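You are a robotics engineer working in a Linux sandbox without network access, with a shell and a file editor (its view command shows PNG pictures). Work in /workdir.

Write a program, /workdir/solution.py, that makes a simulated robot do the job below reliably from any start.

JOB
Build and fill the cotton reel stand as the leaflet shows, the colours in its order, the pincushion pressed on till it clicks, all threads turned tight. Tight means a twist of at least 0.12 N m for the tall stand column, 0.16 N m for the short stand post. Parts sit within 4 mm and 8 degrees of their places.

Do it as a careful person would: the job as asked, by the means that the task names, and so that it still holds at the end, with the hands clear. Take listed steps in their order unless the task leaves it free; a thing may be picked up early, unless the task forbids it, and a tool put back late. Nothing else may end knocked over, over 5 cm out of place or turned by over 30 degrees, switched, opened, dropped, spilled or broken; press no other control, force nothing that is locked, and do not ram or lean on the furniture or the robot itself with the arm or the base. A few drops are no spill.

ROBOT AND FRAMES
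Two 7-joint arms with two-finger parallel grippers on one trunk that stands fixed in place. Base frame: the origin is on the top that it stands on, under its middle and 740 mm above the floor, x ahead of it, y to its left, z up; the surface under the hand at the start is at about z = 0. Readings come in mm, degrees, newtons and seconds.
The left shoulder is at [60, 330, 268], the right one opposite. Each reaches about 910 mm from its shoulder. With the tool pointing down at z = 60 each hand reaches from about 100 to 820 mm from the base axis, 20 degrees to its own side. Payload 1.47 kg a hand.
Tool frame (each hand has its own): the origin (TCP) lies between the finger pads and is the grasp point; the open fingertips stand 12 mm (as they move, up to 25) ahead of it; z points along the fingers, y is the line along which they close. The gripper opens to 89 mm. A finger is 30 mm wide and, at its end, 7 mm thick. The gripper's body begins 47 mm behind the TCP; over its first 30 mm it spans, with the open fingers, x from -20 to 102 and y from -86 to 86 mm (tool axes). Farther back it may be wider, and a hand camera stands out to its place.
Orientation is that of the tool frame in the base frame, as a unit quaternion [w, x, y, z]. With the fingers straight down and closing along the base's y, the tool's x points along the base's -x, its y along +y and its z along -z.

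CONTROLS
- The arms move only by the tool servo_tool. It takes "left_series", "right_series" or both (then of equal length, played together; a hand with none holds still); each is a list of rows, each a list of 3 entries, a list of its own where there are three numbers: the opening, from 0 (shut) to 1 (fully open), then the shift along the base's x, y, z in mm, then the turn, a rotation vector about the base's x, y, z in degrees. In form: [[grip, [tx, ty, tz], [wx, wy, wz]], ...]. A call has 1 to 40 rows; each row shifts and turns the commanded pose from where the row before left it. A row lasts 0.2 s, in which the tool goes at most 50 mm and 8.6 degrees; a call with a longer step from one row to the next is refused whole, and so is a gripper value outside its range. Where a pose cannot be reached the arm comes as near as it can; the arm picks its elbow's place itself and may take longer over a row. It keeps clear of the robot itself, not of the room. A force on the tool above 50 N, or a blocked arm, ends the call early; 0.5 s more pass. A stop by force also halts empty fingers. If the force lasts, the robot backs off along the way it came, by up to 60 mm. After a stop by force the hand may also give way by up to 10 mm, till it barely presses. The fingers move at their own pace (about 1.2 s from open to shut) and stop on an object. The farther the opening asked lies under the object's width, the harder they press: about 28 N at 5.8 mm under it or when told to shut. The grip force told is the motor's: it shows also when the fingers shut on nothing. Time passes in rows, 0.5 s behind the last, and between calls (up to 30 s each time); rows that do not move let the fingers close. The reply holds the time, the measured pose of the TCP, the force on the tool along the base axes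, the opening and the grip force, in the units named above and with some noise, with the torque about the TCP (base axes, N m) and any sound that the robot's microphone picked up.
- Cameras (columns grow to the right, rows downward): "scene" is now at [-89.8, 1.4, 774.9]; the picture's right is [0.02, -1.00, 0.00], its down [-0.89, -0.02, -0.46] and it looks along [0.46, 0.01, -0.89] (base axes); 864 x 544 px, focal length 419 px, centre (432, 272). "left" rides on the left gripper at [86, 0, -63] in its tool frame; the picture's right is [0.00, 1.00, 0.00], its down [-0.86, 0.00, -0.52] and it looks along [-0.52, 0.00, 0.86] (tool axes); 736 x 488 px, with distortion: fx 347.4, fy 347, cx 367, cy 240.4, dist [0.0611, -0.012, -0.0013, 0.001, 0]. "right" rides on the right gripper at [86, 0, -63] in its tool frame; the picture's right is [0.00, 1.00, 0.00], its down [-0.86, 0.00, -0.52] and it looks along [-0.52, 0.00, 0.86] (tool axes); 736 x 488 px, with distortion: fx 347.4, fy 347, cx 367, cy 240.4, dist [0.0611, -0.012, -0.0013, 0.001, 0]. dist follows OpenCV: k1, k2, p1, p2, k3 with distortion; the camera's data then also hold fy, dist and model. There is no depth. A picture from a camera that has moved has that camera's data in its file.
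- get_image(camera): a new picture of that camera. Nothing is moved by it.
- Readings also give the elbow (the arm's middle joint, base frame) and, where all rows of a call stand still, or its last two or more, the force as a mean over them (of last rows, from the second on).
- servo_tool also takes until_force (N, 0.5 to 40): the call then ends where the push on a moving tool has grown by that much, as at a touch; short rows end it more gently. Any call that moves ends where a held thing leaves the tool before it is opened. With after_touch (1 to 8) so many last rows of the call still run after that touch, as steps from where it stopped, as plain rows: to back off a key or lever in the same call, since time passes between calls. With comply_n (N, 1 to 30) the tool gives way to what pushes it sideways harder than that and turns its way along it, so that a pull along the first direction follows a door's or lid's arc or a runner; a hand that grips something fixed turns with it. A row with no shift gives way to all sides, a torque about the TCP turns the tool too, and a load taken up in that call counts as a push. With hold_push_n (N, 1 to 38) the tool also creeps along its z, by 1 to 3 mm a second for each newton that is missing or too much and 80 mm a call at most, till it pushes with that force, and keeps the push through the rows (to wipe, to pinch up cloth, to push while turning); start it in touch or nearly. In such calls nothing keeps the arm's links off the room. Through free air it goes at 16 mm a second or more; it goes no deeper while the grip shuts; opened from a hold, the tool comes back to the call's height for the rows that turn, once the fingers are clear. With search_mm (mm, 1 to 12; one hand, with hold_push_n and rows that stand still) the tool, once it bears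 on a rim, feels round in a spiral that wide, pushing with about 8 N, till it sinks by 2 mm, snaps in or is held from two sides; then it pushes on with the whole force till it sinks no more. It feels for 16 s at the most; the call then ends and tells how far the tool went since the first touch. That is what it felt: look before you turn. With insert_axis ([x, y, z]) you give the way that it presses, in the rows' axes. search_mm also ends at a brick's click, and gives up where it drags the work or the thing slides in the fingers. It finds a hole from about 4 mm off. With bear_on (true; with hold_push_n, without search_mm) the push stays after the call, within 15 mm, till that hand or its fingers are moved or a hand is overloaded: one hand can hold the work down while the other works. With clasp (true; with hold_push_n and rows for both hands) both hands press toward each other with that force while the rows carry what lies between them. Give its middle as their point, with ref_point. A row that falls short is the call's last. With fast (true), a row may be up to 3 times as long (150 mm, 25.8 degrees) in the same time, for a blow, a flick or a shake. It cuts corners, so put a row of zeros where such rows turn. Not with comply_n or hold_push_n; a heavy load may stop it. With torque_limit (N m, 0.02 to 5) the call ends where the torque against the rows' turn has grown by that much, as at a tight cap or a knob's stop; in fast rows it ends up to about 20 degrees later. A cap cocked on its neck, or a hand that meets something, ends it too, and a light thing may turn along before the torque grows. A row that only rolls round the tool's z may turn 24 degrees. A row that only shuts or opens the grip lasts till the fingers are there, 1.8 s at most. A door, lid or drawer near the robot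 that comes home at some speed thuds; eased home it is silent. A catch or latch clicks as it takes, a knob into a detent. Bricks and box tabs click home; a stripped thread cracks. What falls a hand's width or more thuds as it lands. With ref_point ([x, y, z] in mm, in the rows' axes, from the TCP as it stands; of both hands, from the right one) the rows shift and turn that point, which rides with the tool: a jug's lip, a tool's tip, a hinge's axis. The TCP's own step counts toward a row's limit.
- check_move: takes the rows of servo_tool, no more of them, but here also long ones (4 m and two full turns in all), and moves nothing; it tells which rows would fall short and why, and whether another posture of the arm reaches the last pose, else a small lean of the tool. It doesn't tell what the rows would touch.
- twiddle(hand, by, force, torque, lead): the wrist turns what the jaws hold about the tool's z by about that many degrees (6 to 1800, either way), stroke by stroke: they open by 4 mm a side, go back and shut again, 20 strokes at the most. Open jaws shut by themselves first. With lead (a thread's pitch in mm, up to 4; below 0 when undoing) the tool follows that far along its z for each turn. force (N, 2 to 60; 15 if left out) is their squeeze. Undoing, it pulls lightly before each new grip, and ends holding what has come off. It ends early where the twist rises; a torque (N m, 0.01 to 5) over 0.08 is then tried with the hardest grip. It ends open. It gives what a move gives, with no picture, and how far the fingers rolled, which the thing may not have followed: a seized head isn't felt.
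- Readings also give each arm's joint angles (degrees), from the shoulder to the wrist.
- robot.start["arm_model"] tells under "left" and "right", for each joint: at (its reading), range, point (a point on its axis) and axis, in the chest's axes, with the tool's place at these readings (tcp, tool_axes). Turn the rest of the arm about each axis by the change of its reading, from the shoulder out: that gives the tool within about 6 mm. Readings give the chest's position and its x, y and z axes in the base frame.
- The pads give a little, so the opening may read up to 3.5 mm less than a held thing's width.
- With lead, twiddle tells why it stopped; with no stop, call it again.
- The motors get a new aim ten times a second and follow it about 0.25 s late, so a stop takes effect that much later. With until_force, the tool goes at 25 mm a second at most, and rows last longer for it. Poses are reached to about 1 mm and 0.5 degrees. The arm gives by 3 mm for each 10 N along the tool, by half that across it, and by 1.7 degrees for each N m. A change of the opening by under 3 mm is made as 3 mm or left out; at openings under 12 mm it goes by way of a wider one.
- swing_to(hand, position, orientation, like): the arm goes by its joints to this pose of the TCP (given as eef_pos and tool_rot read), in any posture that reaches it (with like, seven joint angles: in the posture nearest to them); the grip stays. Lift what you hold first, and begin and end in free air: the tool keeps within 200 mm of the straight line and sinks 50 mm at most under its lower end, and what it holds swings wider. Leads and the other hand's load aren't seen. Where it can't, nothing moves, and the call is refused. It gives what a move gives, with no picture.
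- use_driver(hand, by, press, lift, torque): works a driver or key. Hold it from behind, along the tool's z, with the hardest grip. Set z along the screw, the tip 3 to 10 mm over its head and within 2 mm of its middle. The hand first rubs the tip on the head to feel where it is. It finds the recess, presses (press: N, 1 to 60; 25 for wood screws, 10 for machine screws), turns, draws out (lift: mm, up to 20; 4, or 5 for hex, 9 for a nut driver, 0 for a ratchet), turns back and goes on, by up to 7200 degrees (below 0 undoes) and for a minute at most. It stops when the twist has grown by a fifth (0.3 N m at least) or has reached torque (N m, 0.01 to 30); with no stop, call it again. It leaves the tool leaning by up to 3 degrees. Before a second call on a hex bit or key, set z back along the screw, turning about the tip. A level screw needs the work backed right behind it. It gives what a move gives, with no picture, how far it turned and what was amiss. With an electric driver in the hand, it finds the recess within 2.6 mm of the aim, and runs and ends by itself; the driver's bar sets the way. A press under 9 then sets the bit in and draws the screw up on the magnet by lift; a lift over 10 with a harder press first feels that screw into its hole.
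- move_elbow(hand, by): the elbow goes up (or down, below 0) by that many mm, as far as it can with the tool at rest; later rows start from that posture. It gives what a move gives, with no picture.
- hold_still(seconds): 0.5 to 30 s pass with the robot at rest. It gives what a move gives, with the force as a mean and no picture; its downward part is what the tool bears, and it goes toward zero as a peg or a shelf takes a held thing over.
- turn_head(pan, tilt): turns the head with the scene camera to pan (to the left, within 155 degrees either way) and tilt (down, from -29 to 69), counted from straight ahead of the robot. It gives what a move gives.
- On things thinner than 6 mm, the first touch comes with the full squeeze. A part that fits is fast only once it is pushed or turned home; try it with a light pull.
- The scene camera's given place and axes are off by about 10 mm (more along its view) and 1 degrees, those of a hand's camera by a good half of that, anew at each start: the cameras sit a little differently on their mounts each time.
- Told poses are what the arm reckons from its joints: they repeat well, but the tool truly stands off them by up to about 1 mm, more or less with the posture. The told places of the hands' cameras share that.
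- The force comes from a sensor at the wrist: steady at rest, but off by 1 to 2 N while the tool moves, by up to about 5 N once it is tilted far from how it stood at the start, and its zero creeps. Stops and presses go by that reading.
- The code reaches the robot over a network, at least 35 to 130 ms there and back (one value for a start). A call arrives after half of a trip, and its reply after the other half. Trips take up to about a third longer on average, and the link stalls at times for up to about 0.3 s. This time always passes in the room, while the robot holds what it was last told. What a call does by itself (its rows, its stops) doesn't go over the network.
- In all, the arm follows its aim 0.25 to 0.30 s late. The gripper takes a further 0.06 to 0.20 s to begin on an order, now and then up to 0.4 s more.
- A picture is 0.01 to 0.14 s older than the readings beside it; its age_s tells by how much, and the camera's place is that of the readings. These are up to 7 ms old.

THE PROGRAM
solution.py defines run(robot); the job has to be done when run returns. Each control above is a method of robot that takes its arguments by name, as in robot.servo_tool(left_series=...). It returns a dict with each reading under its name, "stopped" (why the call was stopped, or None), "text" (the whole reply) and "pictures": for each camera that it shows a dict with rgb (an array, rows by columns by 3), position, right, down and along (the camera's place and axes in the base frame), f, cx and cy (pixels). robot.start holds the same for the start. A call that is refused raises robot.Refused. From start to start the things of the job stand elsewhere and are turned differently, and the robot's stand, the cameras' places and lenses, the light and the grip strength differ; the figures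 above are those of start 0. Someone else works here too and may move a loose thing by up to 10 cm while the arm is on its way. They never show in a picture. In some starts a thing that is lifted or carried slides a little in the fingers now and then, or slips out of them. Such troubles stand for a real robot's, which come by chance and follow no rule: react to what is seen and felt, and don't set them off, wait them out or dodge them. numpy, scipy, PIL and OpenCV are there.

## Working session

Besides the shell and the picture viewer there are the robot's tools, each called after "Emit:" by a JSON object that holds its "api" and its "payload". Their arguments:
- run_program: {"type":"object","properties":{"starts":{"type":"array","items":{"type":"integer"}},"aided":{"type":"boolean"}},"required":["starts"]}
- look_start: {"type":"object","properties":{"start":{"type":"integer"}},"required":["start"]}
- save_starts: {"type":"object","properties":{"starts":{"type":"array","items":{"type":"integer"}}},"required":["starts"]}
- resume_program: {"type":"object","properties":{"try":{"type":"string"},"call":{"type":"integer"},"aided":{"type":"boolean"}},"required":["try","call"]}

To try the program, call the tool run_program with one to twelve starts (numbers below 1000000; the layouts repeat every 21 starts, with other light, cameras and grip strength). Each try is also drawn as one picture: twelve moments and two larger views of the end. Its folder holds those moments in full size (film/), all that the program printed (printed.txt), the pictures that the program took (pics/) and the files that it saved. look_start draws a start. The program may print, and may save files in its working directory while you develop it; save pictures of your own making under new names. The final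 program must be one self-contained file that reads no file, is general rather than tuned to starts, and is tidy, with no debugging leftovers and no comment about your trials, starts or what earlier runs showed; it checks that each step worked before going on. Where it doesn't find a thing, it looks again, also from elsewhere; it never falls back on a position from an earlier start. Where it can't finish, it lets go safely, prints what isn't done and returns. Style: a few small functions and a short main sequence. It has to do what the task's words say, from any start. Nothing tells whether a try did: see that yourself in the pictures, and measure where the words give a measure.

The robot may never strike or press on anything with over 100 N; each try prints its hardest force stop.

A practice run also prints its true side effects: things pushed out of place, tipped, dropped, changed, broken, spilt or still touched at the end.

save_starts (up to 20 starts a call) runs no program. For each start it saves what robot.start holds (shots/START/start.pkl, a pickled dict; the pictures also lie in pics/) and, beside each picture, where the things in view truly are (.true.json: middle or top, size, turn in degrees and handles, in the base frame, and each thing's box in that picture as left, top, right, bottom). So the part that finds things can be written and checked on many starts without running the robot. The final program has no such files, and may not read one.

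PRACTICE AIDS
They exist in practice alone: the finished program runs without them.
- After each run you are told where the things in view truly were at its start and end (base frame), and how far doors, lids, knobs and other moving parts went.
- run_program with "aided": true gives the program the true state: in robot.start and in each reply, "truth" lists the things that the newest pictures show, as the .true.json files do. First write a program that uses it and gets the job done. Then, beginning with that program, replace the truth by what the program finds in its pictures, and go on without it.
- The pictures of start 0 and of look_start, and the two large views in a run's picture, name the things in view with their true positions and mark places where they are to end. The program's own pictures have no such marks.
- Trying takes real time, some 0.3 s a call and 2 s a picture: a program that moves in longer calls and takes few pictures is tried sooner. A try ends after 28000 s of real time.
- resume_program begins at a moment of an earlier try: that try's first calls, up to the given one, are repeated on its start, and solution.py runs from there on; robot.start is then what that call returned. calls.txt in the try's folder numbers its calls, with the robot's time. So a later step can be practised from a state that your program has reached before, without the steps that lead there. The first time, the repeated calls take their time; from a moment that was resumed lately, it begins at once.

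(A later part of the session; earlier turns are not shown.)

```bash
cd /workdir && cat src/e_job.py
```

```text
# ---------------------------------------------------------------- the job


class Step(NamedTuple):
    part: Thing
    support: Thing
    seat: np.ndarray    # where the part's underside ends, in the support's frame
    depth: float    # how far above that it first meets the support
    proud: float = 0    # how far above it the part rests till it is turned or pressed home
    twist: float = 0    # N m that make its thread tight


def leaflet(foot, pins):
    """The steps of the leaflet. The corners count anticlockwise from the far left one."""
    column = Thing("tall stand column", COLUMN, "walnut", 80, 25.5)
    plate = Thing("upper tier plate", PLATE, "walnut", 35, 26.7)
    post = Thing("short stand post", POST, "walnut", 52, 24.9)
    cushion = Thing("pincushion", CUSHION, "crimson", 28, 42)
    large = {2: "yellow", 1: "red", 0: "green", 3: "blue"}
    small = {0: "white", 2: "white", 1: "pink", 3: "pink"}
    return [
        Step(column, foot, FOOT_TOP * Z, 12, 4.6, 0.12),
        *[Step(pins[k], foot, HOLE_CIRCLE * CORNERS[k] + 6 * Z, 14) for k in range(4)],
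        *[Step(Thing(f"large {paint} reel", LARGE_REEL, paint, 44, 31.6), pins[k], 14 * Z, 50)
          for k, paint in large.items()],
        Step(plate, column, 85 * Z, 37),
        Step(post, column, 111.5 * Z, 10.5, 4.8, 0.16),
        *[Step(Thing(f"small {paint} reel {k // 2 + 1}", SMALL_REEL, paint, 34, 22.9), plate,
               PLATE_CIRCLE * CORNERS[k] + 8 * Z, 34) for k, paint in small.items()],
        Step(cushion, post, 52 * Z, 9, 1.2),
    ]


def around(place, within):
    return place[:2] - within, place[:2] + within


class Job:
    def __init__(self, robot):
        self.arms = [Arm(robot, "left"), Arm(robot, "right")]
        self.arm = self.arms[0]    # the one at work
        self.fixtures = [Thing("head pole", HEAD_POLE, "iron"),
                         *[Thing("arm base " + arm.hand, ARM_BASE, "white", p=arm.shoulder * [1, 1, 0])
                           for arm in self.arms]]
        pins = [Thing(f"brass pin {k + 1}", PIN, "brass", 63, 6.7, slot) for k, slot in enumerate(SLOTS)]
        self.foot, self.block = Thing("foot", FOOT, "iron"), Thing("pin block", BLOCK, "beech", riders=pins)
        self.steps = leaflet(self.foot, pins[:])
        self.found, self.far, self.tried = [], 475, Counter()

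    def others(self, *things):
        """All things whose places are known, but for these and their riders."""
        bases = self.fixtures + self.found + [arm.load for arm in self.arms if arm.load]
        return [thing for base in bases if base not in things for thing in (base, *base.riders) if thing not in things]

    def accept(self, thing, pose):
        thing.move(pose.p, pose.R)
        if thing not in self.others():
            self.found.append(thing)

    def forget(self, thing):
        for group in (self.found, self.block.riders, self.foot.riders):
            if thing in group:
                group.remove(thing)

    def use(self, arm):
        self.arm = arm
        for other in self.arms:
            if other is not arm:
                other.park()
        return arm

    # ------------------------------------------------------------ finding

    def look_round(self, turned=0, radius=410):
        views = []
        for arm, azimuths in zip(self.arms, ((-60, -12, 35), (35, -12, -60))):
            self.use(arm)
            for azimuth in (np.array(azimuths) + turned) * arm.side:
                if arm.travel(arm.outward(azimuth, radius, 330), tool(azimuth, -15)):
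                    views.append(arm.look())
        return views

    def look_closely(self, arm, place):
        """Views of the place from all round."""
        self.use(arm)
        place = np.minimum(place, [self.far - 100, np.inf, 0])
        azimuth = bearing(place - arm.shoulder)
        p = arm.outward(azimuth, np.clip(apart(place, arm.shoulder), 240, 530), 60 if self.foot.riders else 0)
        if arm.travel(p * [1, 1, 0] + TRAVEL_HEIGHT * Z, tool(azimuth - 110)):
            for roll, z, pitch in ((-110, 280, 0), (-55, 180, 0), (0, 260, -20), (0, 180, 0), (55, 180, 0),
                                   (110, 180, 0), (110, 280, 0)):
                arm.line(p + z * Z, tool(azimuth + roll, pitch))
                yield arm.look()

    def table(self):
        return (-40, self.foot.p[1] - 500), (570, self.foot.p[1] + 500)

    def survey(self):
        """Finds the foot, calibrates both cameras on it and finds the parts."""
        views = self.look_round()
        self.accept(self.foot, detect(self.foot, views, self.fixtures, ((60, -450), (480, 450))).thing)
        for arm in self.arms[::-1]:
            views += self.look_closely(arm, self.foot.p)
            foot = calibrate(arm, [view for view in views if view.arm is arm], self.foot)
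            if foot is None:
                raise Trouble("the rings of the foot are not to be seen")
            self.foot.move(foot.p, attitude(wrap(bearing(foot.R[:, 0]), 90)))
        parts = [step.part for step in self.steps if step.part.shape is not PIN]
        for thing in sorted([self.block, *parts], key=lambda t: -t.shape.span * t.shape.height):
            match = detect(thing, views, self.others(thing), self.table())
            if match.good:
                self.accept(thing, match.thing)
                self.far = max(self.far, thing.p[0] + thing.shape.radius + 20)

    def search(self, thing):
        """Looks for the thing all over the table; from close by as well, unless it plainly stands somewhere."""
        self.forget(thing)
        others, close = self.others(thing), []
        for turned, radius in ((0, 410), (20, 300), (-15, 500)):
            match = find(thing, self.look_round(turned, radius) + close, others, self.table())
            if match.edge > 0.15 and (match.thing.tilt > 1 or not match.sure):
                place = match.thing.middle
                close = list(self.look_closely(min(self.arms, key=lambda arm: apart(arm.shoulder, place)), place))
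                match = find(thing, close, others, around(place, 50)) if close else match
            if match.good:
                return self.accept(thing, match.thing)
        raise Trouble(f"the {thing.name} is not to be found")

    def measure(self, thing, view):
        """Measures the thing again. If it has been moved, finds it anew before raising Trouble."""
        others, before = self.others(thing), thing.p
        match = fit_resting(thing, [view], others, 1 if thing in self.block.riders else 5)
        seen = match.likely or (match := detect(thing, [view], others, around(before, 130))).sure
        if seen:
            self.accept(thing, match.thing)
        else:
            self.search(thing)
        if not seen or apart(thing.p, before) > 8:
            raise Trouble(f"the {thing.name} was not where it had been")

    # ------------------------------------------------------------ carrying

    def goal(self, step):
        lead = 2.5 if step.part.shape is PLATE else 0    # tightening the post takes the plate back by as much
        return step.part.at(step.support.world(step.seat), turn(lead * Z) @ self.foot.R)

    def placings(self, arm, part, goal, p, R):
        """The cost and pose of each way in which the arm, holding the part from p, R, can set it at the goal."""
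        others = self.others(part)
        poses = [(awkwardness(arm, *pose, goal, part.width + 9, others, self.far), *pose)
                 for pose in placing_poses(part, goal, p, R)]
        return sorted((pose for pose in poses if pose[0] < np.inf), key=lambda pose: pose[0])

    def grips(self, part, goal=None):
        """The grips with which an arm can take the part, and set it at the goal if one is given; the easiest first."""
        grips, others = [], self.others(part)
        for arm, (end, pitch, facings, cost) in product(self.arms, ways_to_grip(part)):
            cost += self.tried[part.name, arm, pitch] ** 2
            if goal:
                placings = pitch < 90 and self.placings(arm, end, goal, *grip_pose(end, facings[0], pitch))
                cost += placings[0][0] if placings else np.inf
            picks = [(awkwardness(arm, *grip_pose(end, facing, pitch), end, part.width + 14, others, self.far), facing)
                     for facing in facings if cost < np.inf]
            grips += [Grip(cost + pick, arm, end, facing, pitch) for pick, facing in sorted(picks)[:5]]
        return sorted((grip for grip in grips if grip.cost < 100), key=lambda grip: grip.cost)

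    def hover(self, part, grip):
        """Brings the hand down to just over the part, measuring it on the way. Returns the pose in which to grip."""
        grip.arm.opening = part.width + 14
        for height in (95, 35 if part.lying else max(35, part.shape.height - part.grasp + 32)):
            p, R = grip_pose(part, grip.facing, grip.pitch)
            grip.arm.line(p + height * (Z - 0.5 * part.lying * R[:, 2] * [1, 1, 0]), R)
            view = grip.arm.look()
            if part in self.block.riders:
                self.measure(self.block, view)
            self.measure(part, view)
        self.tried[part.name, grip.arm, grip.pitch] += 1
        return grip_pose(part, grip.facing, grip.pitch)

    def pick_up(self, part, grips):
        """Takes the part with the first of these grips that is in reach, and returns the arm; None if none is."""
        grip = next((g for g in grips if self.use(g.arm).get_over(*grip_pose(g.part, g.facing, g.pitch))), None)
        if grip is None:
            return None
        self.accept(part, grip.part)
        arm, (p, R) = grip.arm, self.hover(part, grip)
        if arm.line(p + 8 * Z, R, step=5, until_force=5) or not part.lying and arm.line(p, step=4, until_force=5):
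            raise Trouble(f"the fingers met something beside the {part.name}")
        if part.lying:
            arm.line(p - 5.5 * Z, step=1.5, until_force=3)
        arm.grip(0)
        if abs(arm.width - part.width) > 3:
            arm.release(max(arm.width, part.width))
            raise Trouble(f"the fingers missed the {part.name}")
        part.move(part.p + (arm.p - part.p) @ arm.R[:, 1] * arm.R[:, 1], part.R)
        self.forget(part)
        arm.load, arm.source = part, (arm.p + 4 * Z, arm.R)
        arm.line(arm.p + 30 * Z, step=10)
        return arm

    def rests(self, arm, goal):
        """Poses in which the arm can leave its load on the table: first those handy for the goal, last as it lay."""
        part, rests = arm.load, []
        spots = grid_over(((150, -240), (self.far - 60, 400)))[::12, ::12].reshape(-1, 3)
        room = np.min([other.distance(spots) for other in self.others(part)], 0)
        for spot in spots[np.argsort(0.1 * apart(spots, (goal.p + arm.p) / 2) - room.clip(0, 80))[:10]]:
            for rest in resting_poses(part, spot, bearing(goal.R[:, 0])):
                for cost, p, R in self.placings(arm, part, rest.at(rest.p + 4 * Z), arm.p, arm.R)[:1]:
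                    rests.append((cost + min([grip.cost for grip in self.grips(rest, goal)] + [100]), p, R))
        return [rest[1:] for rest in sorted(rests, key=lambda rest: rest[0])] + [arm.source]

    def put_down(self, arm, goal):
        part = arm.load
        for p, R in self.rests(self.use(arm), goal):
            if arm.get_over(p, R):
                arm.line(p + 60 * Z, R)
                arm.line(p + 4 * Z, step=5, until_force=4) or arm.line(p - 12 * Z, step=2, until_force=3)
                arm.release(part.width)
                self.accept(part, part.at(part.p - part.bottom * Z, attitude(bearing(part.R[:, 1]) - 90, part.tilt)))
                return arm.line(arm.p + 30 * Z, step=15)
        raise Trouble(f"there is no room to put down the {part.name}")

    def fetch(self, part, goal):
        """Takes the part so that it can be set at the goal. Where no grip does that, lays it out better first."""
        holder = self.block if part in self.block.riders else part
        if holder not in self.found:
            self.search(holder)
        for _ in range(3):
            if arm := self.pick_up(part, self.grips(part, goal)):
                return arm
            if arm := self.pick_up(part, self.grips(part)):
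                self.put_down(arm, goal)
        raise Trouble(f"no hand can get at the {part.name}")

    # ------------------------------------------------------------ fitting

    def watch(self, arm):
        """Measures how the part is held and where the stand is, and returns the view."""
        view = arm.look()
        self.accept(arm.load, fit_held(arm.load, view, self.others(arm.load)).thing)
        self.measure(self.foot, view)
        return view

    def aim(self, arm, step):
        """Carries the part over its place, and measures what it is to go on."""
        part, support = step.part, step.support
        for _, p, R in self.placings(self.use(arm), part, self.goal(step), arm.p, arm.R):
            if arm.get_over(p, R):
                break
        else:
            self.put_down(arm, self.goal(step))
            raise Trouble(f"the {part.name} has to be gripped anew")
        arm.line(p + (step.depth + max(42, 2.8 * part.shape.radius)) * Z, R)
        view = self.watch(arm)
        if support is not self.foot:
            match = self.fit_seated(support, [view])
            if match.edge > 0.27:
                self.accept(support, match.thing)

    def fit_seated(self, part, views):
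        if part.shape is PIN:
            return fit(part, views, self.others(part), [], [4 * X, 4 * Y])
        return fit_resting(part, views, self.others(part), 4)

    def insert(self, arm, step):
        """Lowers the part on to its seat. Where it lands beside the mouth, feels round for that."""
        part, force = step.part, 3 if step.part.shape is PIN else 7
        mouth, rest = (step.support.world(step.seat + z * Z) for z in (step.depth, step.proud))
        arm.bring(mouth + 14 * Z, righting(part, self.goal(step)))
        arm.bring(mouth + 4 * Z, step=4)
        arm.bring(rest - 5 * Z, step=2, until_force=force)
        if part.p[2] > rest[2] + 2:
            arm.play([arm.row()] * 2, hold_push_n=force + 1, search_mm=4, insert_axis=[0, 0, -1])
        if part.p[2] > min((mouth[2] + rest[2]) / 2, rest[2] + 7):
            raise Trouble(f"the {part.name} does not go in")
        self.measure(self.foot, arm.look())

    def place(self, step):
        """Sets the part on its seat, and lets go of it."""
        arm = next((arm for arm in self.arms if arm.load), None) or self.fetch(step.part, self.goal(step))
        arm.sounds = ""
        try:
            self.aim(arm, step)
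            self.insert(arm, step)
        except Slip:
            if not self.seen_in_place(arm, step, step.proud):
                raise
        arm.release(step.part.width)
        step.part.move(step.support.world(step.seat + step.proud * Z), step.part.R)
        self.foot.riders.append(step.part)

    def recentre(self, arm, part):
        """Sets the open fingers straight round the part that rests on its seat."""
        arm.opening = part.width + 9
        arm.line(part.p + part.grasp * Z, tool(bearing(arm.R[:, 1]) + 90), step=5)

    def screw(self, arm, step):
        part = step.part
        self.recentre(arm, part)
        for _ in range(4):
            if arm.read(arm.robot.twiddle(hand=arm.hand, by=1800, force=20, torque=0.28, lead=1.25)):
                break
        slack, twists = arm.twist, []
        arm.grip(0)
        while len(twists) < 15 and (len(twists) < 4 or max(twists) < step.twist + 0.05):
            arm.play([arm.row(spin=-2 * Z), arm.row(), arm.row()])
            twists.append(arm.twist - slack)
        arm.release(part.width)
        if max(twists) < step.twist + 0.05:
            raise Trouble(f"the {part.name} does not get tight")

    def press(self, arm, step):
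        self.recentre(arm, step.part)
        arm.grip(0)
        for force in (26, 32, 38):
            arm.line(arm.p - 20 * Z, step=2, until_force=force)
            if "snap" in arm.sounds or "click" in arm.sounds:
                return arm.release(step.part.width)
        arm.release(step.part.width)
        raise Trouble(f"the {step.part.name} does not click")

    def glimpses(self, arm, place):
        """Draws the hand back, and gives views of the place: from there, then from other sides."""
        arm.line(arm.p + 30 * Z, step=15)
        arm.line(arm.p + 55 * Z)
        yield arm.look()
        facing = bearing(arm.R[:, 1]) + 90
        for turned in (90, -90, 180):
            if arm.travel(place * [1, 1, 0] + TRAVEL_HEIGHT * Z, tool(facing + turned)):
                yield arm.look()

    def seen_in_place(self, arm, step, proud=0):
        """Whether the part is seen on its seat: plainly from one side, or else from several."""
        views = []
        for view in self.glimpses(arm, self.goal(step).p):
            views.append(view)
            foot = fit_resting(self.foot, [view], self.others(self.foot), 5)
            if foot.likely:
                self.accept(self.foot, foot.thing)
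            goal = self.goal(step)
            match = self.fit_seated(goal.at(goal.p + proud * Z), views)
            if match.good and (match.edge > 0.45 or len(views) > 1):
                step.part.move(match.thing.p, match.thing.R)
                return True
        return False

    def do(self, step):
        if step.part not in self.foot.riders:
            self.place(step)
        if step.twist:
            self.screw(self.arm, step)
        elif step.proud:
            self.press(self.arm, step)
        self.forget(step.part)
        if not self.seen_in_place(self.arm, step):
            raise Trouble(f"the {step.part.name} is not in its place")
        self.foot.riders.append(step.part)

    def leave(self):
        """Puts down what is still held, and takes both hands clear."""
        for arm in self.arms:
            for step in self.steps:
                if step.part is arm.load:
                    self.put_down(arm, self.goal(step))
            arm.park()


def persist(robot, action, *arguments, tries=8):
    """Tries the action till it works, and returns whether it did."""
    for _ in range(tries):
        try:
            action(*arguments)
            return True
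        except (Trouble, robot.Refused) as trouble:
            print(trouble)
    return False


def run(robot):
    job = Job(robot)
    left = job.steps[:]
    if persist(robot, job.survey):
        while left and persist(robot, job.do, left[0]):
            left.pop(0)
    persist(robot, job.leave)
    print("not done: " + ", ".join(step.part.name for step in left) if left else "the stand is built")
```

```bash
cd /workdir && cat src/c_motion.py src/d_plan.py
```

```text
# ---------------------------------------------------------------- moving

TRAVEL_HEIGHT, FULL_OPENING, WRIST = 300, 88.7, 247


class Trouble(Exception):
    """Something did not go as planned."""


class Slip(Trouble):
    """A part has slipped out of the fingers."""


def tool(facing, pitch=0):
    """Fingers down, with the camera on the side given by facing; pitch leans the hand over to that side."""
    return turn(facing * Z) @ np.diag([1., -1, -1]) @ turn(-pitch * Y)


def upright(R):
    """The tool turned fingers down, if it leans far. The arm swings safely only between such poses."""
    return R if R[2, 2] < -0.82 else tool(bearing(R[:, 1]) + 90)


class Arm:
    def __init__(self, robot, hand):
        self.robot, self.hand = robot, hand
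        self.shoulder = np.add(robot.start["chest position"], robot.start["arm_model"][hand]["point"][0])
        self.side = np.sign(self.shoulder[1])
        self.opening, self.mount, self.sounds = FULL_OPENING, np.zeros(6), ""
        self.load = self.source = None    # the part that it holds, and the pose in which it took that
        self.read(robot.start)

    def read(self, reply):
        """Takes in the readings, and returns why the call was stopped, if it was."""
        p, R = np.array(reply[self.hand + "_eef_pos"]), rotation_of(reply[self.hand + "_tool_rot"])
        if self.load:
            self.load.move(p + R @ self.R.T @ (self.load.p - self.p), R @ self.R.T @ self.load.R)
        self.p, self.R, self.width = p, R, reply[self.hand + "_grip_width"]
        self.twist = reply[self.hand + "_torque"][2]
        self.sounds += str(reply.get("heard") or "")
        if self.load and self.width < self.load.width - 3.6:
            lost, self.load = self.load, None
            raise Slip(f"the {lost.name} slipped out of the fingers")
        return reply["stopped"]

    def row(self, shift=STILL, spin=STILL):
        return [self.opening / FULL_OPENING, shift.tolist(), spin.tolist()]

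    def play(self, rows, **options):
        return self.read(self.robot.servo_tool(**{self.hand + "_series": rows}, **options))

    def grip(self, opening):
        self.opening = opening
        self.play([self.row()])

    def release(self, width):
        self.load = None
        self.grip(width + 9)

    def line(self, p, R=None, step=45, **options):
        """Goes straight to this pose. With until_force, returns whether it touched something on the way."""
        spin = STILL if R is None else turn_between(self.R, R)
        count = int(max(np.linalg.norm(p - self.p) / step, np.linalg.norm(spin) / 8)) + 1
        row = self.row((p - self.p) / count, spin / count)
        for done in range(0, count, 40):
            stopped = self.play([row] * min(40, count - done), **options)
            if stopped and not options:
                raise Trouble(f"the {self.hand} arm was {stopped}")
            if stopped:
                return True
        return False

    def bring(self, place, spin=np.eye(3), **options):
        """Shifts the load to this place, and turns it."""
        return self.line(place + spin @ (self.p - self.load.p), spin @ self.R, **options)

    def posture(self, p, R):
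        """For this pose: the wrist's distance and bearing from the shoulder, and the roll of the hand."""
        wrist = p - WRIST * R[:, 2] - self.shoulder
        return np.linalg.norm(wrist), bearing(wrist), wrap(bearing(R[:, 1]) + 90 - bearing(wrist))

    def outward(self, azimuth, radius, z):
        return self.shoulder * [1, 1, 0] + radius * heading(azimuth) + z * Z

    def swing(self, p, R):
        _, azimuth, roll = self.posture(p, R)
        like = [20 - self.side * azimuth, -15, -20, 120, 0, 75, self.side * roll]    # the elbow a little outward
        quaternion = np.roll(Rotation.from_matrix(R).as_quat(), 1)
        stopped = self.read(self.robot.swing_to(hand=self.hand, position=p.tolist(), orientation=quaternion.tolist(),
                                                like=np.array(like).tolist()))
        if stopped:
            raise Trouble(f"the {self.hand} arm was {stopped}")

    def rise(self):
        if self.p[2] < TRAVEL_HEIGHT - 30:
            self.line(self.p + (TRAVEL_HEIGHT - self.p[2]) * Z, upright(self.R))

    def travel(self, p, R):
        """Goes high over everything to this pose; on a long way round, the arm is drawn in. False if it can't."""
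        self.rise()
        start, end = self.posture(self.p, self.R)[1], self.posture(p, R)[1]
        try:
            for azimuth in np.linspace(start, end, int(abs(end - start) / 80) + 2)[1:-1]:
                self.swing(self.outward(azimuth, 400, TRAVEL_HEIGHT), turn((azimuth - end) * Z) @ R)
            self.swing(p, R)
        except self.robot.Refused:
            return False
        return True

    def get_over(self, p, R):
        """Goes to where the tool can sink straight to this pose. False if it can't."""
        if not self.travel(p + (TRAVEL_HEIGHT - p[2]) * Z, upright(R)):
            return False
        rows = [self.row((p - self.p) / 8, turn_between(self.R, R) / 8)] * 8
        return "every row is in reach" in self.robot.check_move(**{self.hand + "_series": rows})["text"]

    def park(self):
        if self.side * self.posture(self.p, self.R)[1] < 100:
            azimuth = 115 * self.side
            if not self.travel(self.outward(azimuth, 450, 330), tool(azimuth)):
                self.line(self.outward(self.posture(self.p, self.R)[1], 330, TRAVEL_HEIGHT))
                self.travel(self.outward(azimuth, 450, 330), tool(azimuth))

    def look(self):
        self.read(self.robot.hold_still(seconds=0.5))
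        return View(self, self.robot.get_image(camera=self.hand)["pictures"][self.hand])


# ---------------------------------------------------------------- choosing how to hold a part


class Grip(NamedTuple):
    cost: float
    arm: Arm
    part: Thing    # either end of a lying reel or pin may be taken as its top
    facing: float
    pitch: float


def ways_to_grip(part):
    """Each is the part, the pitch of the hand against its axis, the possible facings and a cost."""
    if part.lying:
        ends = [part, part.reversed()] if part.shape in (PIN, LARGE_REEL, SMALL_REEL) else [part]
        return [(end, pitch, [180], pitch / 5) for end in ends for pitch in (30, 45, 60, 90, 120)]
    rate = 0.2 if part.shape in (LARGE_REEL, SMALL_REEL) else 0.6
    return [(part, pitch, range(0, 360, part.shape.period or 15), abs(pitch) * rate) for pitch in (0, 15, 30, -15)]


def grip_pose(part, facing, pitch):
    """The tool's pose for this grip. At any pitch the fingertips stay as far from a standing part's underside.

    A lying part is taken with the lower corners of the fingertips, which then feel for what it lies on."""
    R, lean = part.R @ tool(facing, pitch), np.radians(pitch)
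    if part.lying:
        along = part.shape.height / 2 + 16 if pitch == 90 else part.grasp - 13
        return part.world(np.array([0.4 * part.width - 2.5, 0, along])) - R @ [-16, 0, 25], R
    return part.world((part.grasp - PAD + 13 * (np.cos(lean) - 1) + 16 * abs(np.sin(lean))) * Z) - PAD * R[:, 2], R


def resting_poses(part, spot, yaw):
    """The part on the table at this spot: standing, then lying in various directions."""
    for R in [attitude(yaw)] + [attitude(way, part.shape.flat) for way in range(0, 360, 60)]:
        rest = part.at(spot - part.shape.height / 2 * R[:, 2], R)
        yield rest.at(rest.p - rest.bottom * Z)


def placing_poses(part, goal, p, R):
    """The poses in which a tool that holds the part from p, R has it at the goal."""
    for yaw in range(0, 360, part.shape.period or 15):
        carried = goal.R @ turn(yaw * Z) @ part.R.T
        yield goal.p + carried @ (p - part.p), carried @ R


def righting(part, goal):
    """The least turn that stands the part as it is to stand at the goal."""
    yaw = wrap(bearing(goal.R[:, 0]) - bearing(part.R[:, 0]), part.shape.period) if part.shape.period else 0
    return turn(yaw * Z) @ turn(np.degrees(np.cross(part.R[:, 2], Z)))


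def hulls(things):
    return np.vstack([thing.world(thing.shape.hull) for thing in things])


def clearance(p, R, opening, things):
    boxes = np.array(hand_boxes(opening)).reshape(-1, 1, 3, 2)
    points = (hulls(things) - p) @ R
    points[:, 1] = np.abs(points[:, 1])
    points = points[apart(points, STILL) < 135]
    return np.linalg.norm(np.maximum(boxes[..., 0] - points, points - boxes[..., 1]).clip(0), axis=2).min(initial=50)


def awkwardness(arm, p, R, part, opening, others, far):
    """0 for an easy pose at the part; infinite if it is out of reach or the hand would hit something.

    Beyond x = far stands the leaflet, leaning back."""
    for pose in (p + (TRAVEL_HEIGHT - p[2]) * Z, upright(R)), (p, R):
        reach, azimuth, roll = arm.posture(*pose)
        if not 175 < reach < 695 or abs(roll) > 160 or abs(azimuth) > 150:
            return np.inf
    corners = p + hand_corners(opening).reshape(-1, 3) @ R.T
    room = min(clearance(p, R, opening, others), (far + 0.4 * corners[:, 2] - corners[:, 0]).min())
    wrist = p - WRIST * R[:, 2]
    if wrist[2] < 210:
        room = min(room, np.linalg.norm(hulls(others) - wrist, axis=1).min() - 110)
    if min(room, corners[:, 2].min() + 1, clearance(p, R, opening, [part])) < 1.5:
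        return np.inf
    crowding = max(0, 240 - apart(np.array([p, wrist]), arm.shoulder * [1, -1, 1]).min())
    hidden = 1 - unhidden(part.world(part.shape.spots), p + R @ CAMERA, others).mean()
    folding, stretching = max(0, 240 - reach), max(0, reach - 610)
    return (max(0, 14 - room) / 3 + (folding / 11) ** 2 + stretching / 25 + (roll / 110) ** 2 + reach / 600
            + (crowding / 15) ** 2 + 4 * hidden)
```

```bash
cd /workdir && cat src/a_shapes.py
```

```text
"""Builds and fills the cotton reel stand. Lengths are in mm and angles in degrees, in the base frame."""
from collections import Counter
from dataclasses import dataclass, field, replace
from itertools import product
from typing import NamedTuple

import cv2
import numpy as np
from scipy.ndimage import gaussian_filter, minimum_filter1d, shift
from scipy.optimize import least_squares
from scipy.spatial.transform import Rotation

X, Y, Z = np.eye(3)
STILL = np.zeros(3)


def wrap(angle, period=360):
    return (angle + period / 2) % period - period / 2


def heading(angle):
    angle = np.radians(angle)
    return np.stack([np.cos(angle), np.sin(angle), 0 * angle], -1)


def bearing(v):
    return np.degrees(np.arctan2(v[1], v[0]))


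def unit(v):
    return v / (np.linalg.norm(v, axis=-1, keepdims=True) + 1e-9)


def apart(p, q):
    """Distance as seen from above."""
    return np.linalg.norm((p - q)[..., :2], axis=-1)


def turn(vector):
    return Rotation.from_rotvec(vector, degrees=True).as_matrix()


def attitude(yaw, tilt=0):
    return turn(yaw * Z) @ turn(tilt * Y)


def turn_between(start, end):
    return Rotation.from_matrix(end @ start.T).as_rotvec(degrees=True)


def rotation_of(quaternion):
    return Rotation.from_quat(np.roll(quaternion, -1)).as_matrix()


def circle(z, r, n):
    return r * heading(np.arange(n) * 360 / n) + z * Z


# ---------------------------------------------------------------- what the things are like

# Darkest and lightest brightness, then red over green and yellow over blue: logarithms, relative to the table.
PAINTS = {
    "green": (-1.0, -0.1, -0.38, 0.25), "blue": (-1.0, -0.1, -0.30, -0.50),
    "yellow": (-0.7, 0.2, 0.17, 0.91), "red": (-1.0, -0.1, 0.73, 0.45),
    "white": (0.25, 0.9, 0.03, 0.05), "pink": (-0.6, 0.3, 0.41, 0.10),
    "crimson": (-1.0, -0.2, 0.75, 0.30), "walnut": (-1.1, -0.3, 0.30, 0.38),
    "iron": (-0.9, -0.25, -0.18, 0.01), "beech": (-0.25, 0.2, 0.21, 0.41), "brass": (-1.0, 0.5, 0.19, 0.74),
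}
FOOT_TOP, HOLE_CIRCLE, PLATE_CIRCLE = 20, 64, 32.5
CORNERS = heading(45 + 90 * np.arange(4))
RINGS = HOLE_CIRCLE * CORNERS + FOOT_TOP * Z
SLOTS = np.outer([-51, -17, 17, 51], X) + 5 * Z


class Shape:
    """Turned bodies side by side. Each is (place, profile, rims), with profile and rims as (height, radius).

    Its colour shows at the spots, or along the core when it lies; the halo lies round them and shows another."""

    def __init__(self, *bodies, spots, period=0, flat=90):
        self.flat = flat    # its tilt when it lies on the table
        self.period = period    # it looks the same after a turn by this much; 0 if it is round
        self.bodies = [(place, *np.array(profile, float).T) for place, profile, _ in bodies]
        self.height = max(z[-1] for _, z, _ in self.bodies)
        self.radius = self.span = max(np.linalg.norm(place) + r.max() for place, _, r in self.bodies)
        self.spots = np.vstack([circle(z, r, 12) for z, r in spots])
        self.halo = np.vstack([circle(z, self.radius + 7, 12) for z, _ in spots])
        self.core = np.outer(np.linspace(0.12, 0.88, 9), self.bodies[0][1][-1] * Z)
        rims, skin = [], []
        for place, _, circles in bodies:
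            for z, r in circles:
                ring = circle(0, r, int(np.clip(2.5 * r, 16, 80)))
                rims.append(np.stack([place + ring + z * Z, np.cross(Z, unit(ring))]))
        for place, zs, rs in self.bodies:
            for z in np.arange(zs[0] + 1, zs[-1], 2.5):
                low, r, high = np.interp([z - 0.5, z, z + 0.5], zs, rs)
                skin.append(np.stack([place + circle(z, r, 36), unit(circle(low - high, 1, 36))]))
        self.rim, self.tangent = np.hstack(rims)
        self.skin, self.normal = np.hstack(skin)
        self.hull = np.vstack([self.rim, self.spots, self.skin[::7]])

    def contains(self, points):
        return np.any([apart(points, place) < np.interp(points[..., 2], z, r, 0, 0) - 0.2
                       for place, z, r in self.bodies], 0)


class Box(Shape):
    def __init__(self, length, width, height):
        self.half = np.array([length, width, height]) / 2
        self.period, self.height, self.radius, self.span = 180, height, width / 2, length / 2
        corners = np.array([(-1, -1, 0), (1, -1, 0), (1, 1, 0), (-1, 1, 0)]) * self.half
        sides = np.roll(corners, -1, 0) - corners
        edge = np.vstack([corners + k * sides for k in np.arange(0, 1, 0.05)])
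        self.rim, self.tangent = np.vstack([edge, edge + height * Z]), np.tile(unit(sides), (40, 1))
        self.spots, self.halo = 0.7 * edge[::3] + height * Z, edge[::3] * [1.2, 1.7, 0] + height / 2 * Z
        self.skin = self.normal = np.empty((0, 3))
        self.hull = np.vstack([self.rim, self.spots])

    def contains(self, points):
        return (np.abs(points - self.height / 2 * Z) < self.half - 0.2).all(-1)


def rod(radius, low, high, place=STILL):
    """A round bar with a bevelled tip."""
    return place, [(low, radius), (high - 1.5, radius), (high, radius - 1.2)], [(low, radius), (high, radius - 1.2)]


def reel(radius, height, bore):
    def both_ends(end):
        return end + [(height - z, r) for z, r in end[::-1]]

    profile = both_ends([(0, radius), (3.5, radius), (3.6, radius - 0.7)])
    rims = both_ends([(1.2, bore), (0, bore + 2.2), (0, radius - 1.3), (0.7, radius), (3.8, radius - 0.7)])
    return Shape((STILL, profile, rims), spots=[(height, 0.66 * radius)])


FOOT = Shape((STILL, [(0, 87), (10, 87), (19, 83.6), (FOOT_TOP, 82)], [(0, 87), (10, 87), (19, 83.6)]),
             *[(HOLE_CIRCLE * c, [(19, 1), (19.1, 1)], [(FOOT_TOP, 3.9), (FOOT_TOP, 6.6)]) for c in CORNERS],
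             spots=[(FOOT_TOP, 45), (FOOT_TOP, 76)], period=90)
COLUMN = Shape((STILL, [(0, 17.8), (7, 17.8), (25, 10.3), (35, 13), (45, 10.3), (52, 12.9), (85, 12.9)],
                [(0.5, 17.8), (83.7, 12.9), (85, 11.7)]), rod(4.1, 85, 122),
               spots=[(10, 9), (45, 7), (80, 9)], flat=93.6)
PIN = Shape(rod(3.3, 1.7, 64), spots=[(30, 1.5), (45, 1.5), (60, 1.5)])
PLATE = Shape((STILL, [(0, 45.6), (8, 45.6), (8.1, 13.4), (26, 13.4)], [(0, 45.6), (8, 45.6), (25.5, 13.4), (26, 4.6)]),
              *[rod(2.6, 8, 42, PLATE_CIRCLE * c) for c in CORNERS], spots=[(8, 22), (8, 39)], period=90)
POST = Shape((STILL, [(0, 12.3), (14, 11.8), (20.5, 8.5), (26, 12.2), (32, 12.6), (51, 12.6), (52, 11.4)],
              [(0.9, 12.3), (50.6, 12.6), (52, 11.4)]), rod(3.9, 52, 61), spots=[(8, 8), (28, 8), (48, 8)])
CUSHION = Shape((STILL, [(0, 5), (2.4, 21), (10, 21), (11, 18), (16, 20.3), (21, 21), (26, 20.3), (30, 18), (34, 13.5),
                         (37, 6)], [(3.5, 20.8), (14.4, 19.9)]), spots=[(24, 14), (33, 6)])
LARGE_REEL, SMALL_REEL, BLOCK = reel(15.8, 42, 4.2), reel(11.5, 28, 3.7), Box(140, 40, 22)
ARM_BASE = Shape((STILL, [(0, 63), (10, 63), (11, 46), (330, 46)], [(0, 63)]), spots=[(10, 55)])
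HEAD_POLE = Shape((STILL, [(0, 55), (130, 50), (131, 28), (600, 28)], [(0, 55)]), spots=[(130, 40)])


@dataclass(eq=False)
class Thing:
    """A thing at some place. Its copies, at other places, count as the same thing."""
    name: str
    shape: Shape
    paint: str
    grasp: float = 0    # height of the grasp point over its underside
    width: float = 0    # its width there
    p: np.ndarray = field(default_factory=STILL.copy)    # middle of its underside
    R: np.ndarray = field(default_factory=lambda: np.eye(3))
    riders: list = field(default_factory=list)    # the things that stand on it

    def __eq__(self, other):
        return self.name == other.name

    @property
    def middle(self):
        return self.world(self.shape.height / 2 * Z)

    @property
    def bottom(self):
        return self.world(self.shape.hull)[:, 2].min()

    @property
    def tilt(self):
        return np.degrees(np.arccos(self.R[2, 2].clip(-1, 1)))

    @property
    def lying(self):
        return self.tilt > 40

    def distance(self, points):
        """From its outline, as seen from above. Its outline is taken as a line with a width."""
        half = (self.shape.span - self.shape.radius) * self.R[:, 0] + self.shape.height / 2 * self.R[:, 2]
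        along = (points - self.middle)[..., :2] @ half[:2] / (half[:2] @ half[:2] + 1e-6)
        return apart(points, self.middle + along.clip(-1, 1)[..., None] * half) - self.shape.radius

    def world(self, points):
        return self.p + points @ self.R.T

    def local(self, points):
        return (points - self.p) @ self.R

    def move(self, p, R):
        for rider in self.riders:
            rider.move(p + R @ self.local(rider.p), R @ self.R.T @ rider.R)
        self.p, self.R = p, R

    def at(self, p, R=None):
        """A copy of it, moved there."""
        copy = replace(self, riders=[replace(rider) for rider in self.riders])
        copy.move(p, self.R if R is None else R)
        return copy

    def reversed(self):
        """A copy of a lying part, with its ends changed over."""
        return self.at(self.world(self.shape.height * Z), self.R * [1, -1, -1])


CAMERA = np.array([86, 0, -63])    # in the tool frame
PAD = 12    # from the TCP to where the pads bear on a part


def hand_boxes(width):
    """The hand as boxes (x from, to; |y| from, to; z from, to) in the tool frame, the fingers first."""
    gap = width / 2
    tip = np.sqrt(55 ** 2 - (gap - 9) ** 2) - 30
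    return [(-16, 16, gap, gap + 7, tip - 42, tip), (-9, 9, gap, gap + 13, tip - 42, tip - 9),
            (-14, 14, gap, gap + 18, tip - 72, tip - 42), (-7, 7, gap, gap + 32, tip - 72, tip - 50),
            (-7, 7, gap, 53 + 0.4 * width, -80, tip - 62), (-26, 26, 0, 50, -80, -47), (-38, 38, 0, 52, -130, -80),
            (-58, -35, 0, 16, -124, -78), (38, 80, 0, 8, -120, -92), (72, 112, 0, 22, -102, -55),
            (-50, 50, 0, 50, -300, -130)]


def hand_corners(width):
    """The eight corners of each of these boxes, and of its mirror image."""
    return np.array([[(x, side * y, z) for x in box[:2] for y in box[2:4] for z in box[4:]]
                     for box in hand_boxes(width) for side in (-1, 1)])
```

```bash
cd /workdir && cat src/b_vision.py
```

```text
# ---------------------------------------------------------------- seeing


def tints_of(logs):
    """Brightness and hue of each pixel relative to the grey table around it."""
    tints = cv2.transform(logs, np.float32([[1 / 3, 1 / 3, 1 / 3], [1, -1, 0], [0.5, 0.5, -1]]))
    small = cv2.resize(tints, None, fx=0.125, fy=0.125, interpolation=cv2.INTER_AREA)
    pale = (np.hypot(small[..., 1], small[..., 2]) < 0.3) & (small[..., 0] > np.percentile(small[..., 0], 50))
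    grey = np.median(small[pale], 0) if pale.any() else np.float32([5, 0, 0])
    off = small - grey
    table = np.float32((np.hypot(off[..., 1], off[..., 2]) < 0.12) & (off[..., 0] > -0.5))[..., None]
    light = cv2.GaussianBlur(off * table, (0, 0), 5) / (cv2.GaussianBlur(table, (0, 0), 5)[..., None] + 0.02)
    return tints - grey - cv2.resize(light, tints.shape[1::-1])


def edges_of(logs):
    """Strength of the colour edges, as vectors at twice the angle of their normals."""
    dx, dy = (cv2.Sobel(logs, -1, *order, scale=1 / 8) for order in ((1, 0), (0, 1)))
    edges = np.dstack([(dx * dx - dy * dy).mean(2), 2 * (dx * dy).mean(2)])
    strength = np.sqrt(np.linalg.norm(edges, axis=2, keepdims=True)) + 1e-6
    return edges / (strength * (strength + 0.06))


def likeness(tints, paint):
    dark, light, red, yellow = PAINTS[paint]
    hue = np.hypot(tints[..., 1] - red, tints[..., 2] - yellow) / (0.06 + 0.13 * np.hypot(red, yellow))
    shade = (tints[..., 0] - np.clip(tints[..., 0], dark, light)) / 0.1
    return np.exp(-(hue ** 2 + shade ** 2) / 2)


def unhidden(points, eye, things):
    """Which of the points are behind none of the things, as seen from the eye."""
    rays = points + np.geomspace(2.2, 150, 28)[:, None, None] * unit(eye - points)
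    seen = np.ones(len(points), bool)
    for thing in things:
        near = seen & (apart(rays, thing.p).min(0) < apart(thing.world(thing.shape.hull), thing.p).max())
        seen[near] = ~thing.shape.contains(thing.local(rays[:, near])).any(0)
    return seen


class View:
    """A picture of a hand's camera, with where it was taken from."""

    def __init__(self, arm, picture):
        self.arm, self.width = arm, arm.width
        self.p, self.R = arm.p, arm.R
        self.focal, self.centre = np.array([picture["f"], picture["fy"]]), np.array([picture["cx"], picture["cy"]])
        self.dist, self.told_axes = picture["dist"], np.array([picture[k] for k in ("right", "down", "along")]).T
        logs = np.log(cv2.GaussianBlur(np.float32(picture["rgb"]), (0, 0), 0.7) + 12)
        self.tints, self.edges = tints_of(logs), edges_of(logs)
        self.soft_edges = cv2.GaussianBlur(self.edges, (0, 0), 2.5)
        self.mount(arm.mount)
        self.mask_fingers()

    def mount(self, error):
        self.eye = self.p + self.R @ (CAMERA + error[:3])
        self.axes = self.told_axes @ turn(error[3:])

    def mask_fingers(self):
        clear = np.ones(self.tints.shape[:2], np.uint8)
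        for corners in hand_corners(self.width)[:12]:
            cv2.fillConvexPoly(clear, cv2.convexHull(np.int32(self.pixels(self.p + corners @ self.R.T))), 0)
        self.clear = np.float32(cv2.erode(clear, np.ones((7, 7)), borderValue=0))

    def pixels(self, points):
        local = (points - self.eye) @ self.axes
        depth = np.maximum(local[..., 2], 10)
        x, y = local[..., 0] / depth, local[..., 1] / depth
        k1, k2, p1, p2, _ = self.dist
        r2 = np.minimum(x * x + y * y, 3)
        scale = 1 + r2 * (k1 + k2 * r2) + 2 * (p1 * y + p2 * x)
        return np.stack([x * scale + p2 * r2, y * scale + p1 * r2], -1) * self.focal + self.centre

    def read(self, layer, points):
        """The layer's values where a table of points is seen; zero outside the picture."""
        return cv2.remap(layer, np.float32(self.pixels(points)), None, cv2.INTER_LINEAR)

    def shows(self, points, things=()):
        """Which of the points are in the picture, and behind neither the fingers nor these things."""
        _, across, ahead = ((points - self.p) @ self.R).T
        between = (np.abs(across) < self.width / 2 - 1) & (np.abs(ahead) < 25) & (apart(points, self.p) < 50)
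        seen = between | (self.read(self.clear, points[None])[0] > 0.99)
        seen[seen] = unhidden(points[seen], self.eye, things)
        return seen

    def outline(self, things, others):
        """Points on the visible edges of the things, and the edges expected there."""
        points, along = [], []
        for thing in things:
            shape = thing.shape
            ray = unit(thing.local(self.eye) - shape.skin)
            front = ((ray * shape.normal).sum(1) > -0.087 * apart(ray, STILL)).reshape(-1, 36)
            inner = minimum_filter1d(front, 3, 0, mode="nearest") & minimum_filter1d(front, 3, 1, mode="wrap")
            grazed = (front & ~inner).ravel()
            points.append(thing.world(np.vstack([shape.rim, shape.skin[grazed]])))
            along.append(np.vstack([shape.tangent, np.cross(shape.normal, ray)[grazed]]) @ thing.R.T)
        points, along = np.vstack(points), np.vstack(along)
        dx, dy = unit(self.pixels(points + along) - self.pixels(points)).T
        seen = self.shows(points, [*things, *others])
        return points[seen], np.stack([dy * dy - dx * dx, -2 * dx * dy], 1)[seen]


class Match(NamedTuple):
    """A thing as fitted to pictures, and how well its edges and its colour agree with them, from 0 to 1."""
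    thing: Thing
    edge: float = 0
    colour: float = 0

    @property
    def worth(self):
        return self.edge + 0.5 * self.colour

    @property
    def good(self):
        return self.edge > 0.27 and self.colour > 0.03

    @property
    def sure(self):
        return self.edge > 0.38 and self.good

    @property
    def likely(self):
        """Enough for a thing that is where it was expected: the hand's shadow may hide its colour."""
        return self.edge > 0.42 or self.good


def sharpest(*matches):
    return max(matches, key=lambda match: match.edge)


def fit(thing, views, others, shifts, turns=(), pivot=None, bias=0.02):
    """Moves a copy of the thing by at most these shifts and turns, till it agrees best with the views."""
    pivot = thing.p if pivot is None else pivot
    moves = np.array([[*s, *STILL] for s in shifts] + [[*STILL, *t] for t in turns])
    spots, halo = thing.world(thing.shape.core if thing.lying else thing.shape.spots), thing.world(thing.shape.halo)
    clues = [(view, *view.outline([thing, *thing.riders], others), view.shows(spots, others + thing.riders))
             for view in views]
    clues = [clue for clue in clues if len(clue[1]) > 15]
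    if not clues:
        return Match(thing)

    def moved(points, tries):
        move = tries @ moves
        return pivot + move[:, None, :3] + (points - pivot) @ turn(-move[:, 3:])

    def agreement(tries, soft=False):
        edge, colour = [], [np.zeros((len(tries), 1))]
        for view, points, expected, shown in clues:
            edge.append((view.read(view.soft_edges if soft else view.edges, moved(points, tries)) * expected).sum(2))
            inside, around = (likeness(view.read(view.tints, moved(p, tries)), thing.paint) for p in (spots, halo))
            colour.append(inside[:, shown] - 0.7 * around.mean(1, keepdims=True))
        return np.hstack(edge).mean(1), np.hstack(colour).mean(1)

    chance = np.random.default_rng(0)
    tries = chance.uniform(-1, 1, (100 * len(moves) ** 2, len(moves)))
    tries[0] = 0
    for step in range(9):
        edge, colour = agreement(tries, soft=step < 2)
        best = tries[np.argsort(bias * (tries ** 2).sum(1) - edge - 0.4 * 0.7 ** step * colour)[:12]]
        spread = np.cov(best.T, bias=True) + (0.06 * 0.6 ** step) ** 2 * np.eye(len(moves))
        tries = np.vstack([best, chance.multivariate_normal(best[:3].mean(0), spread, 30 * len(moves)).clip(-1, 1)])
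    (edge,), (colour,) = agreement(best[:1])
    return Match(thing.at(moved(thing.p[None], best[:1])[0, 0], turn((best[0] @ moves)[3:]) @ thing.R), edge, colour)


def fit_resting(thing, views, others, within):
    turns = [10 * Z] if thing.shape.period or thing.tilt > 20 else []
    return fit(thing, views, others, [within * X, within * Y], turns, thing.middle)


def fit_leaning(part, views, others, within):
    """A fit at any height and tilt, unless that sinks into what it lies on. It counts for less than a plain fit."""
    match = fit(part, views, others, within * np.eye(3), (3 + within) * part.R.T[:2], part.middle)
    core = match.thing.world(part.shape.core)
    sunk = match.thing.bottom < -2 or match.thing.lying and any(core[:, 2] < floor_under(core, others) + 1)
    return Match(part) if sunk else match._replace(edge=match.edge - 0.04)


def fit_held(part, view, others):
    """How the part sits in the fingers: as it was gripped, unless it has plainly slid down or swung between them."""
    across, pads = view.R[:, 1], part.world((part.grasp - PAD) * Z)
    level = np.cross(Z, across)
    kept = fit(part, [view], others, [2 * level, 1.5 * across], [3 * Z] if part.shape.period else [])
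    slid = sharpest(*[fit(kept.thing.at(kept.thing.p - down * Z), [view], others, [1.5 * level, 7 * Z])
                      for down in (2, 13, 24)])
    swung = fit(slid.thing, [view], others, [2.5 * level, across, 4 * Z], [15 * across], pads)
    return (kept, slid, swung)[np.argmax([max(kept.edge, 0.28), slid.edge - 0.05, swung.edge - 0.1])]


def nearest_views(thing, views, others, count):
    spots = thing.world(thing.shape.spots)
    worth = [view.shows(spots, others).mean() ** 2 / np.linalg.norm(view.eye - thing.p) for view in views]
    return [views[k] for k in np.argsort(worth)[::-1][:count] if worth[k] > 0]


def votes_for(paint, views, points):
    """How well the views show this colour at a table of points. Near views count most."""
    weights = [view.read(view.clear, points) / ((points - view.eye) ** 2).sum(2) + 1e-8 for view in views]
    return np.average([likeness(view.read(view.tints, points), paint) for view in views], 0, weights)


def grid_over(region):
    (x0, y0), (x1, y1) = region
    return np.mgrid[x0:x1:3, y0:y1:3, 0:1].transpose(1, 2, 3, 0)[:, :, 0].astype(float)


def peaks(votes, grid, spacing):
    while votes.max() > 0.01:
        place = grid[np.unravel_index(votes.argmax(), votes.shape)]
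        yield place
        votes[apart(grid, place) < spacing] = 0


def standing_places(thing, views, others, region):
    """The places in the region, away from the others, where the views show the thing's colour; the best first."""
    shape, grid = thing.shape, grid_over(region)
    votes = np.mean([votes_for(thing.paint, views, grid + z * Z) for z in np.unique(shape.spots[:, 2])], 0)
    votes = cv2.GaussianBlur(votes, (0, 0), shape.span / 6 if shape.period else 0.6)
    if not shape.period:
        inside, around = ([shift(votes, -p[:2] / 3, order=1, mode="nearest") for p in points]
                          for points in (shape.spots, shape.halo))
        votes = np.percentile(inside, 30, 0) - np.percentile(around, 70, 0)
    for other in others:
        votes[other.distance(grid) < 6] = 0
    return peaks(votes, grid, shape.radius + 8)


def best_of(matches, others):
    """The best of the matches that are not in the place of another part."""
    parts = [other for other in others if other.grasp]
    return max(matches, key=lambda match: match.worth * all(part.distance(match.thing.middle) > 0 for part in parts))


def detect(thing, views, others, region):
    """The best match for the thing, standing somewhere in the region."""
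    best, period = Match(thing), thing.shape.period or 15
    yaws = bearing(thing.R[:, 0]) + wrap(np.arange(0, period, 15), period)
    for count, place in zip(range(12), standing_places(thing, views, others, region)):
        near = nearest_views(thing.at(place, np.eye(3)), views, others, 3)
        guesses = [thing.at(place, attitude(yaw)) for yaw in yaws]
        best = best_of([best, *[fit_resting(guess, near, others, 14) for guess in guesses]], others)
        if best.good and count >= (1 if thing.shape.period else 3):
            break
    return fit_resting(best.thing, nearest_views(best.thing, views, others, 4), others, 4) if best.edge else best


def floor_under(points, things):
    """The height of what a part would lie on at these points: the table, the foot or the pin block."""
    return np.max([(thing.shape in (FOOT, BLOCK)) * (thing.distance(points) < -2) * thing.shape.height
                   for thing in things], 0)


def fallen_places(thing, views, others, region):
    """The points, away from the others, where the views show a patch of the part's colour; the best first."""
    radius, flat = thing.shape.radius, grid_over(region)
    flat[..., 2] = floor_under(flat, others) + radius
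    grid = np.array([flat + z * Z for z in ((0, 12, 30) if thing.shape is PIN else (0,))])
    votes = np.array([votes_for(thing.paint, views, level) for level in grid])
    votes = gaussian_filter(votes, (0, radius / 6, radius / 6)) - gaussian_filter(votes, (0, radius, radius))
    for other in others:
        if other.shape not in (FOOT, BLOCK):
            votes[:, other.distance(flat) < 6] = 0
    return peaks(votes, grid, radius + 12)


def poses_through(thing, views, place, tilts, count):
    """The part in those poses through this point that best follow the colour in the views."""
    attitudes = np.array([attitude(yaw, tilt) for tilt in tilts for yaw in range(0, 360, 15)])
    heights = thing.shape.core[:, 2]
    cores = place + (heights - heights[:, None])[..., None] * attitudes[:, None, None, :, 2]
    votes = votes_for(thing.paint, views, cores.reshape(-1, 9, 3)).mean(1).reshape(-1, 9) * (cores[..., 2].min(2) > -2)
    return [thing.at(place - heights[votes[k].argmax()] * attitudes[k, :, 2], attitudes[k])
            for k in np.argsort(-votes.max(1))[:count]]


def fallen_matches(thing, views, others, place):
    """Fits of the part lying at this point. By the foot or the block, a pin may also lean or stick in a hole."""
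    near = nearest_views(thing.at(place, np.eye(3)), views, others, 4)
    for guess in poses_through(thing, views, place, [thing.shape.flat], 12 if thing.shape is PIN else 24):
        yield fit_resting(guess.at(guess.p + (floor_under(place, others) - guess.bottom) * Z), near, others, 8)
    if thing.shape is PIN and any(other.shape in (FOOT, BLOCK) and other.distance(place) < 50 for other in others):
        for guess in poses_through(thing, views, place, (2, 12, 24, 55, 66, 78), 8):
            yield fit_leaning(guess, near, others, 8)


def detect_fallen(thing, views, others, region):
    """The best match for the part, lying or leaning somewhere in the region."""
    best = Match(thing)
    for count, place in zip(range(15), fallen_places(thing, views, others, region)):
        best = best_of([best, *fallen_matches(thing, views, others, place)], others)
        if best.sure and count >= 3:
            break
    near = nearest_views(best.thing, views, others, 5)
    match = sharpest(fit_resting(best.thing, near, others, 3), fit_leaning(best.thing, near, others, 4))
    return match._replace(thing=thing.at(match.thing.p, attitude(bearing(match.thing.R[:, 2]), match.thing.tilt)))


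def find(thing, views, others, region):
    """The best match for the thing in the region, whether it stands or has fallen over."""
    match = Match(thing) if thing.shape is PIN else detect(thing, views, others, region)
    if match.sure or thing.shape.period:
        return match
    return sharpest(match, detect_fallen(thing, views, others, region))


def ring_near(place, view, within):
    """The pixel of the brass ring that the view shows near this place, if it shows one."""
    reach = within + 9
    patch = np.mgrid[-reach:reach + 0.1:0.25, -reach:reach + 0.1:0.25, 0:1].transpose(1, 2, 3, 0)[:, :, 0]
    inner = slice(4 * within, -4 * within)
    ring = cv2.GaussianBlur(np.float32(np.abs(apart(patch[inner, inner], STILL) - 5.3) < 1.3), (0, 0), 1.5)
    match = cv2.matchTemplate(view.read(view.tints, place + patch)[..., 2].clip(-0.1, 0.7), ring, cv2.TM_CCOEFF_NORMED)
    if match.max() > 0.6 and view.shows(place + circle(0, 9, 8)).all():
        return view.pixels(place + [*np.array(np.unravel_index(match.argmax(), match.shape)) / 4 - within, 0])


def calibrate(arm, views, foot):
    """Works out how the arm's camera sits on its mount, from the brass rings of the foot as seen from all round.

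    A guess holds the foot's shift and turn, then the mount's. Returns the foot, or None if the views disagree."""

    def assume(guess):
        for view in views:
            view.mount(guess[3:])
        return foot.at(foot.p + [*guess[:2], 0], turn(guess[2] * Z) @ foot.R)

    def sightings(guess, within):
        places = assume(guess).world(RINGS)
        return [(view, k, pixel) for view in views for k in range(4)
                if (pixel := ring_near(places[k], view, within)) is not None]

    def misfit(guess, seen):
        places = assume(guess).world(RINGS)
        return np.concatenate([view.pixels(places[k]) - pixel for view, k, pixel in seen] + [guess[3:] / 60])

    guess = max((np.r_[0, 0, yaw, arm.mount] for yaw in range(0, 90, 15)), key=lambda g: len(sightings(g, 18)))
    for within, noise in ((21, 2), (5, 0.4)):
        seen = sightings(guess, within)
        guess = least_squares(misfit, guess, loss="cauchy", f_scale=noise, args=[seen]).x
    if len(seen) < 12 or np.percentile(np.abs(misfit(guess, seen)), 85) > 1.2:
        return None
    arm.mount, foot = guess[3:], assume(guess)
    for view in views:
        view.mask_fingers()
    return foot
```

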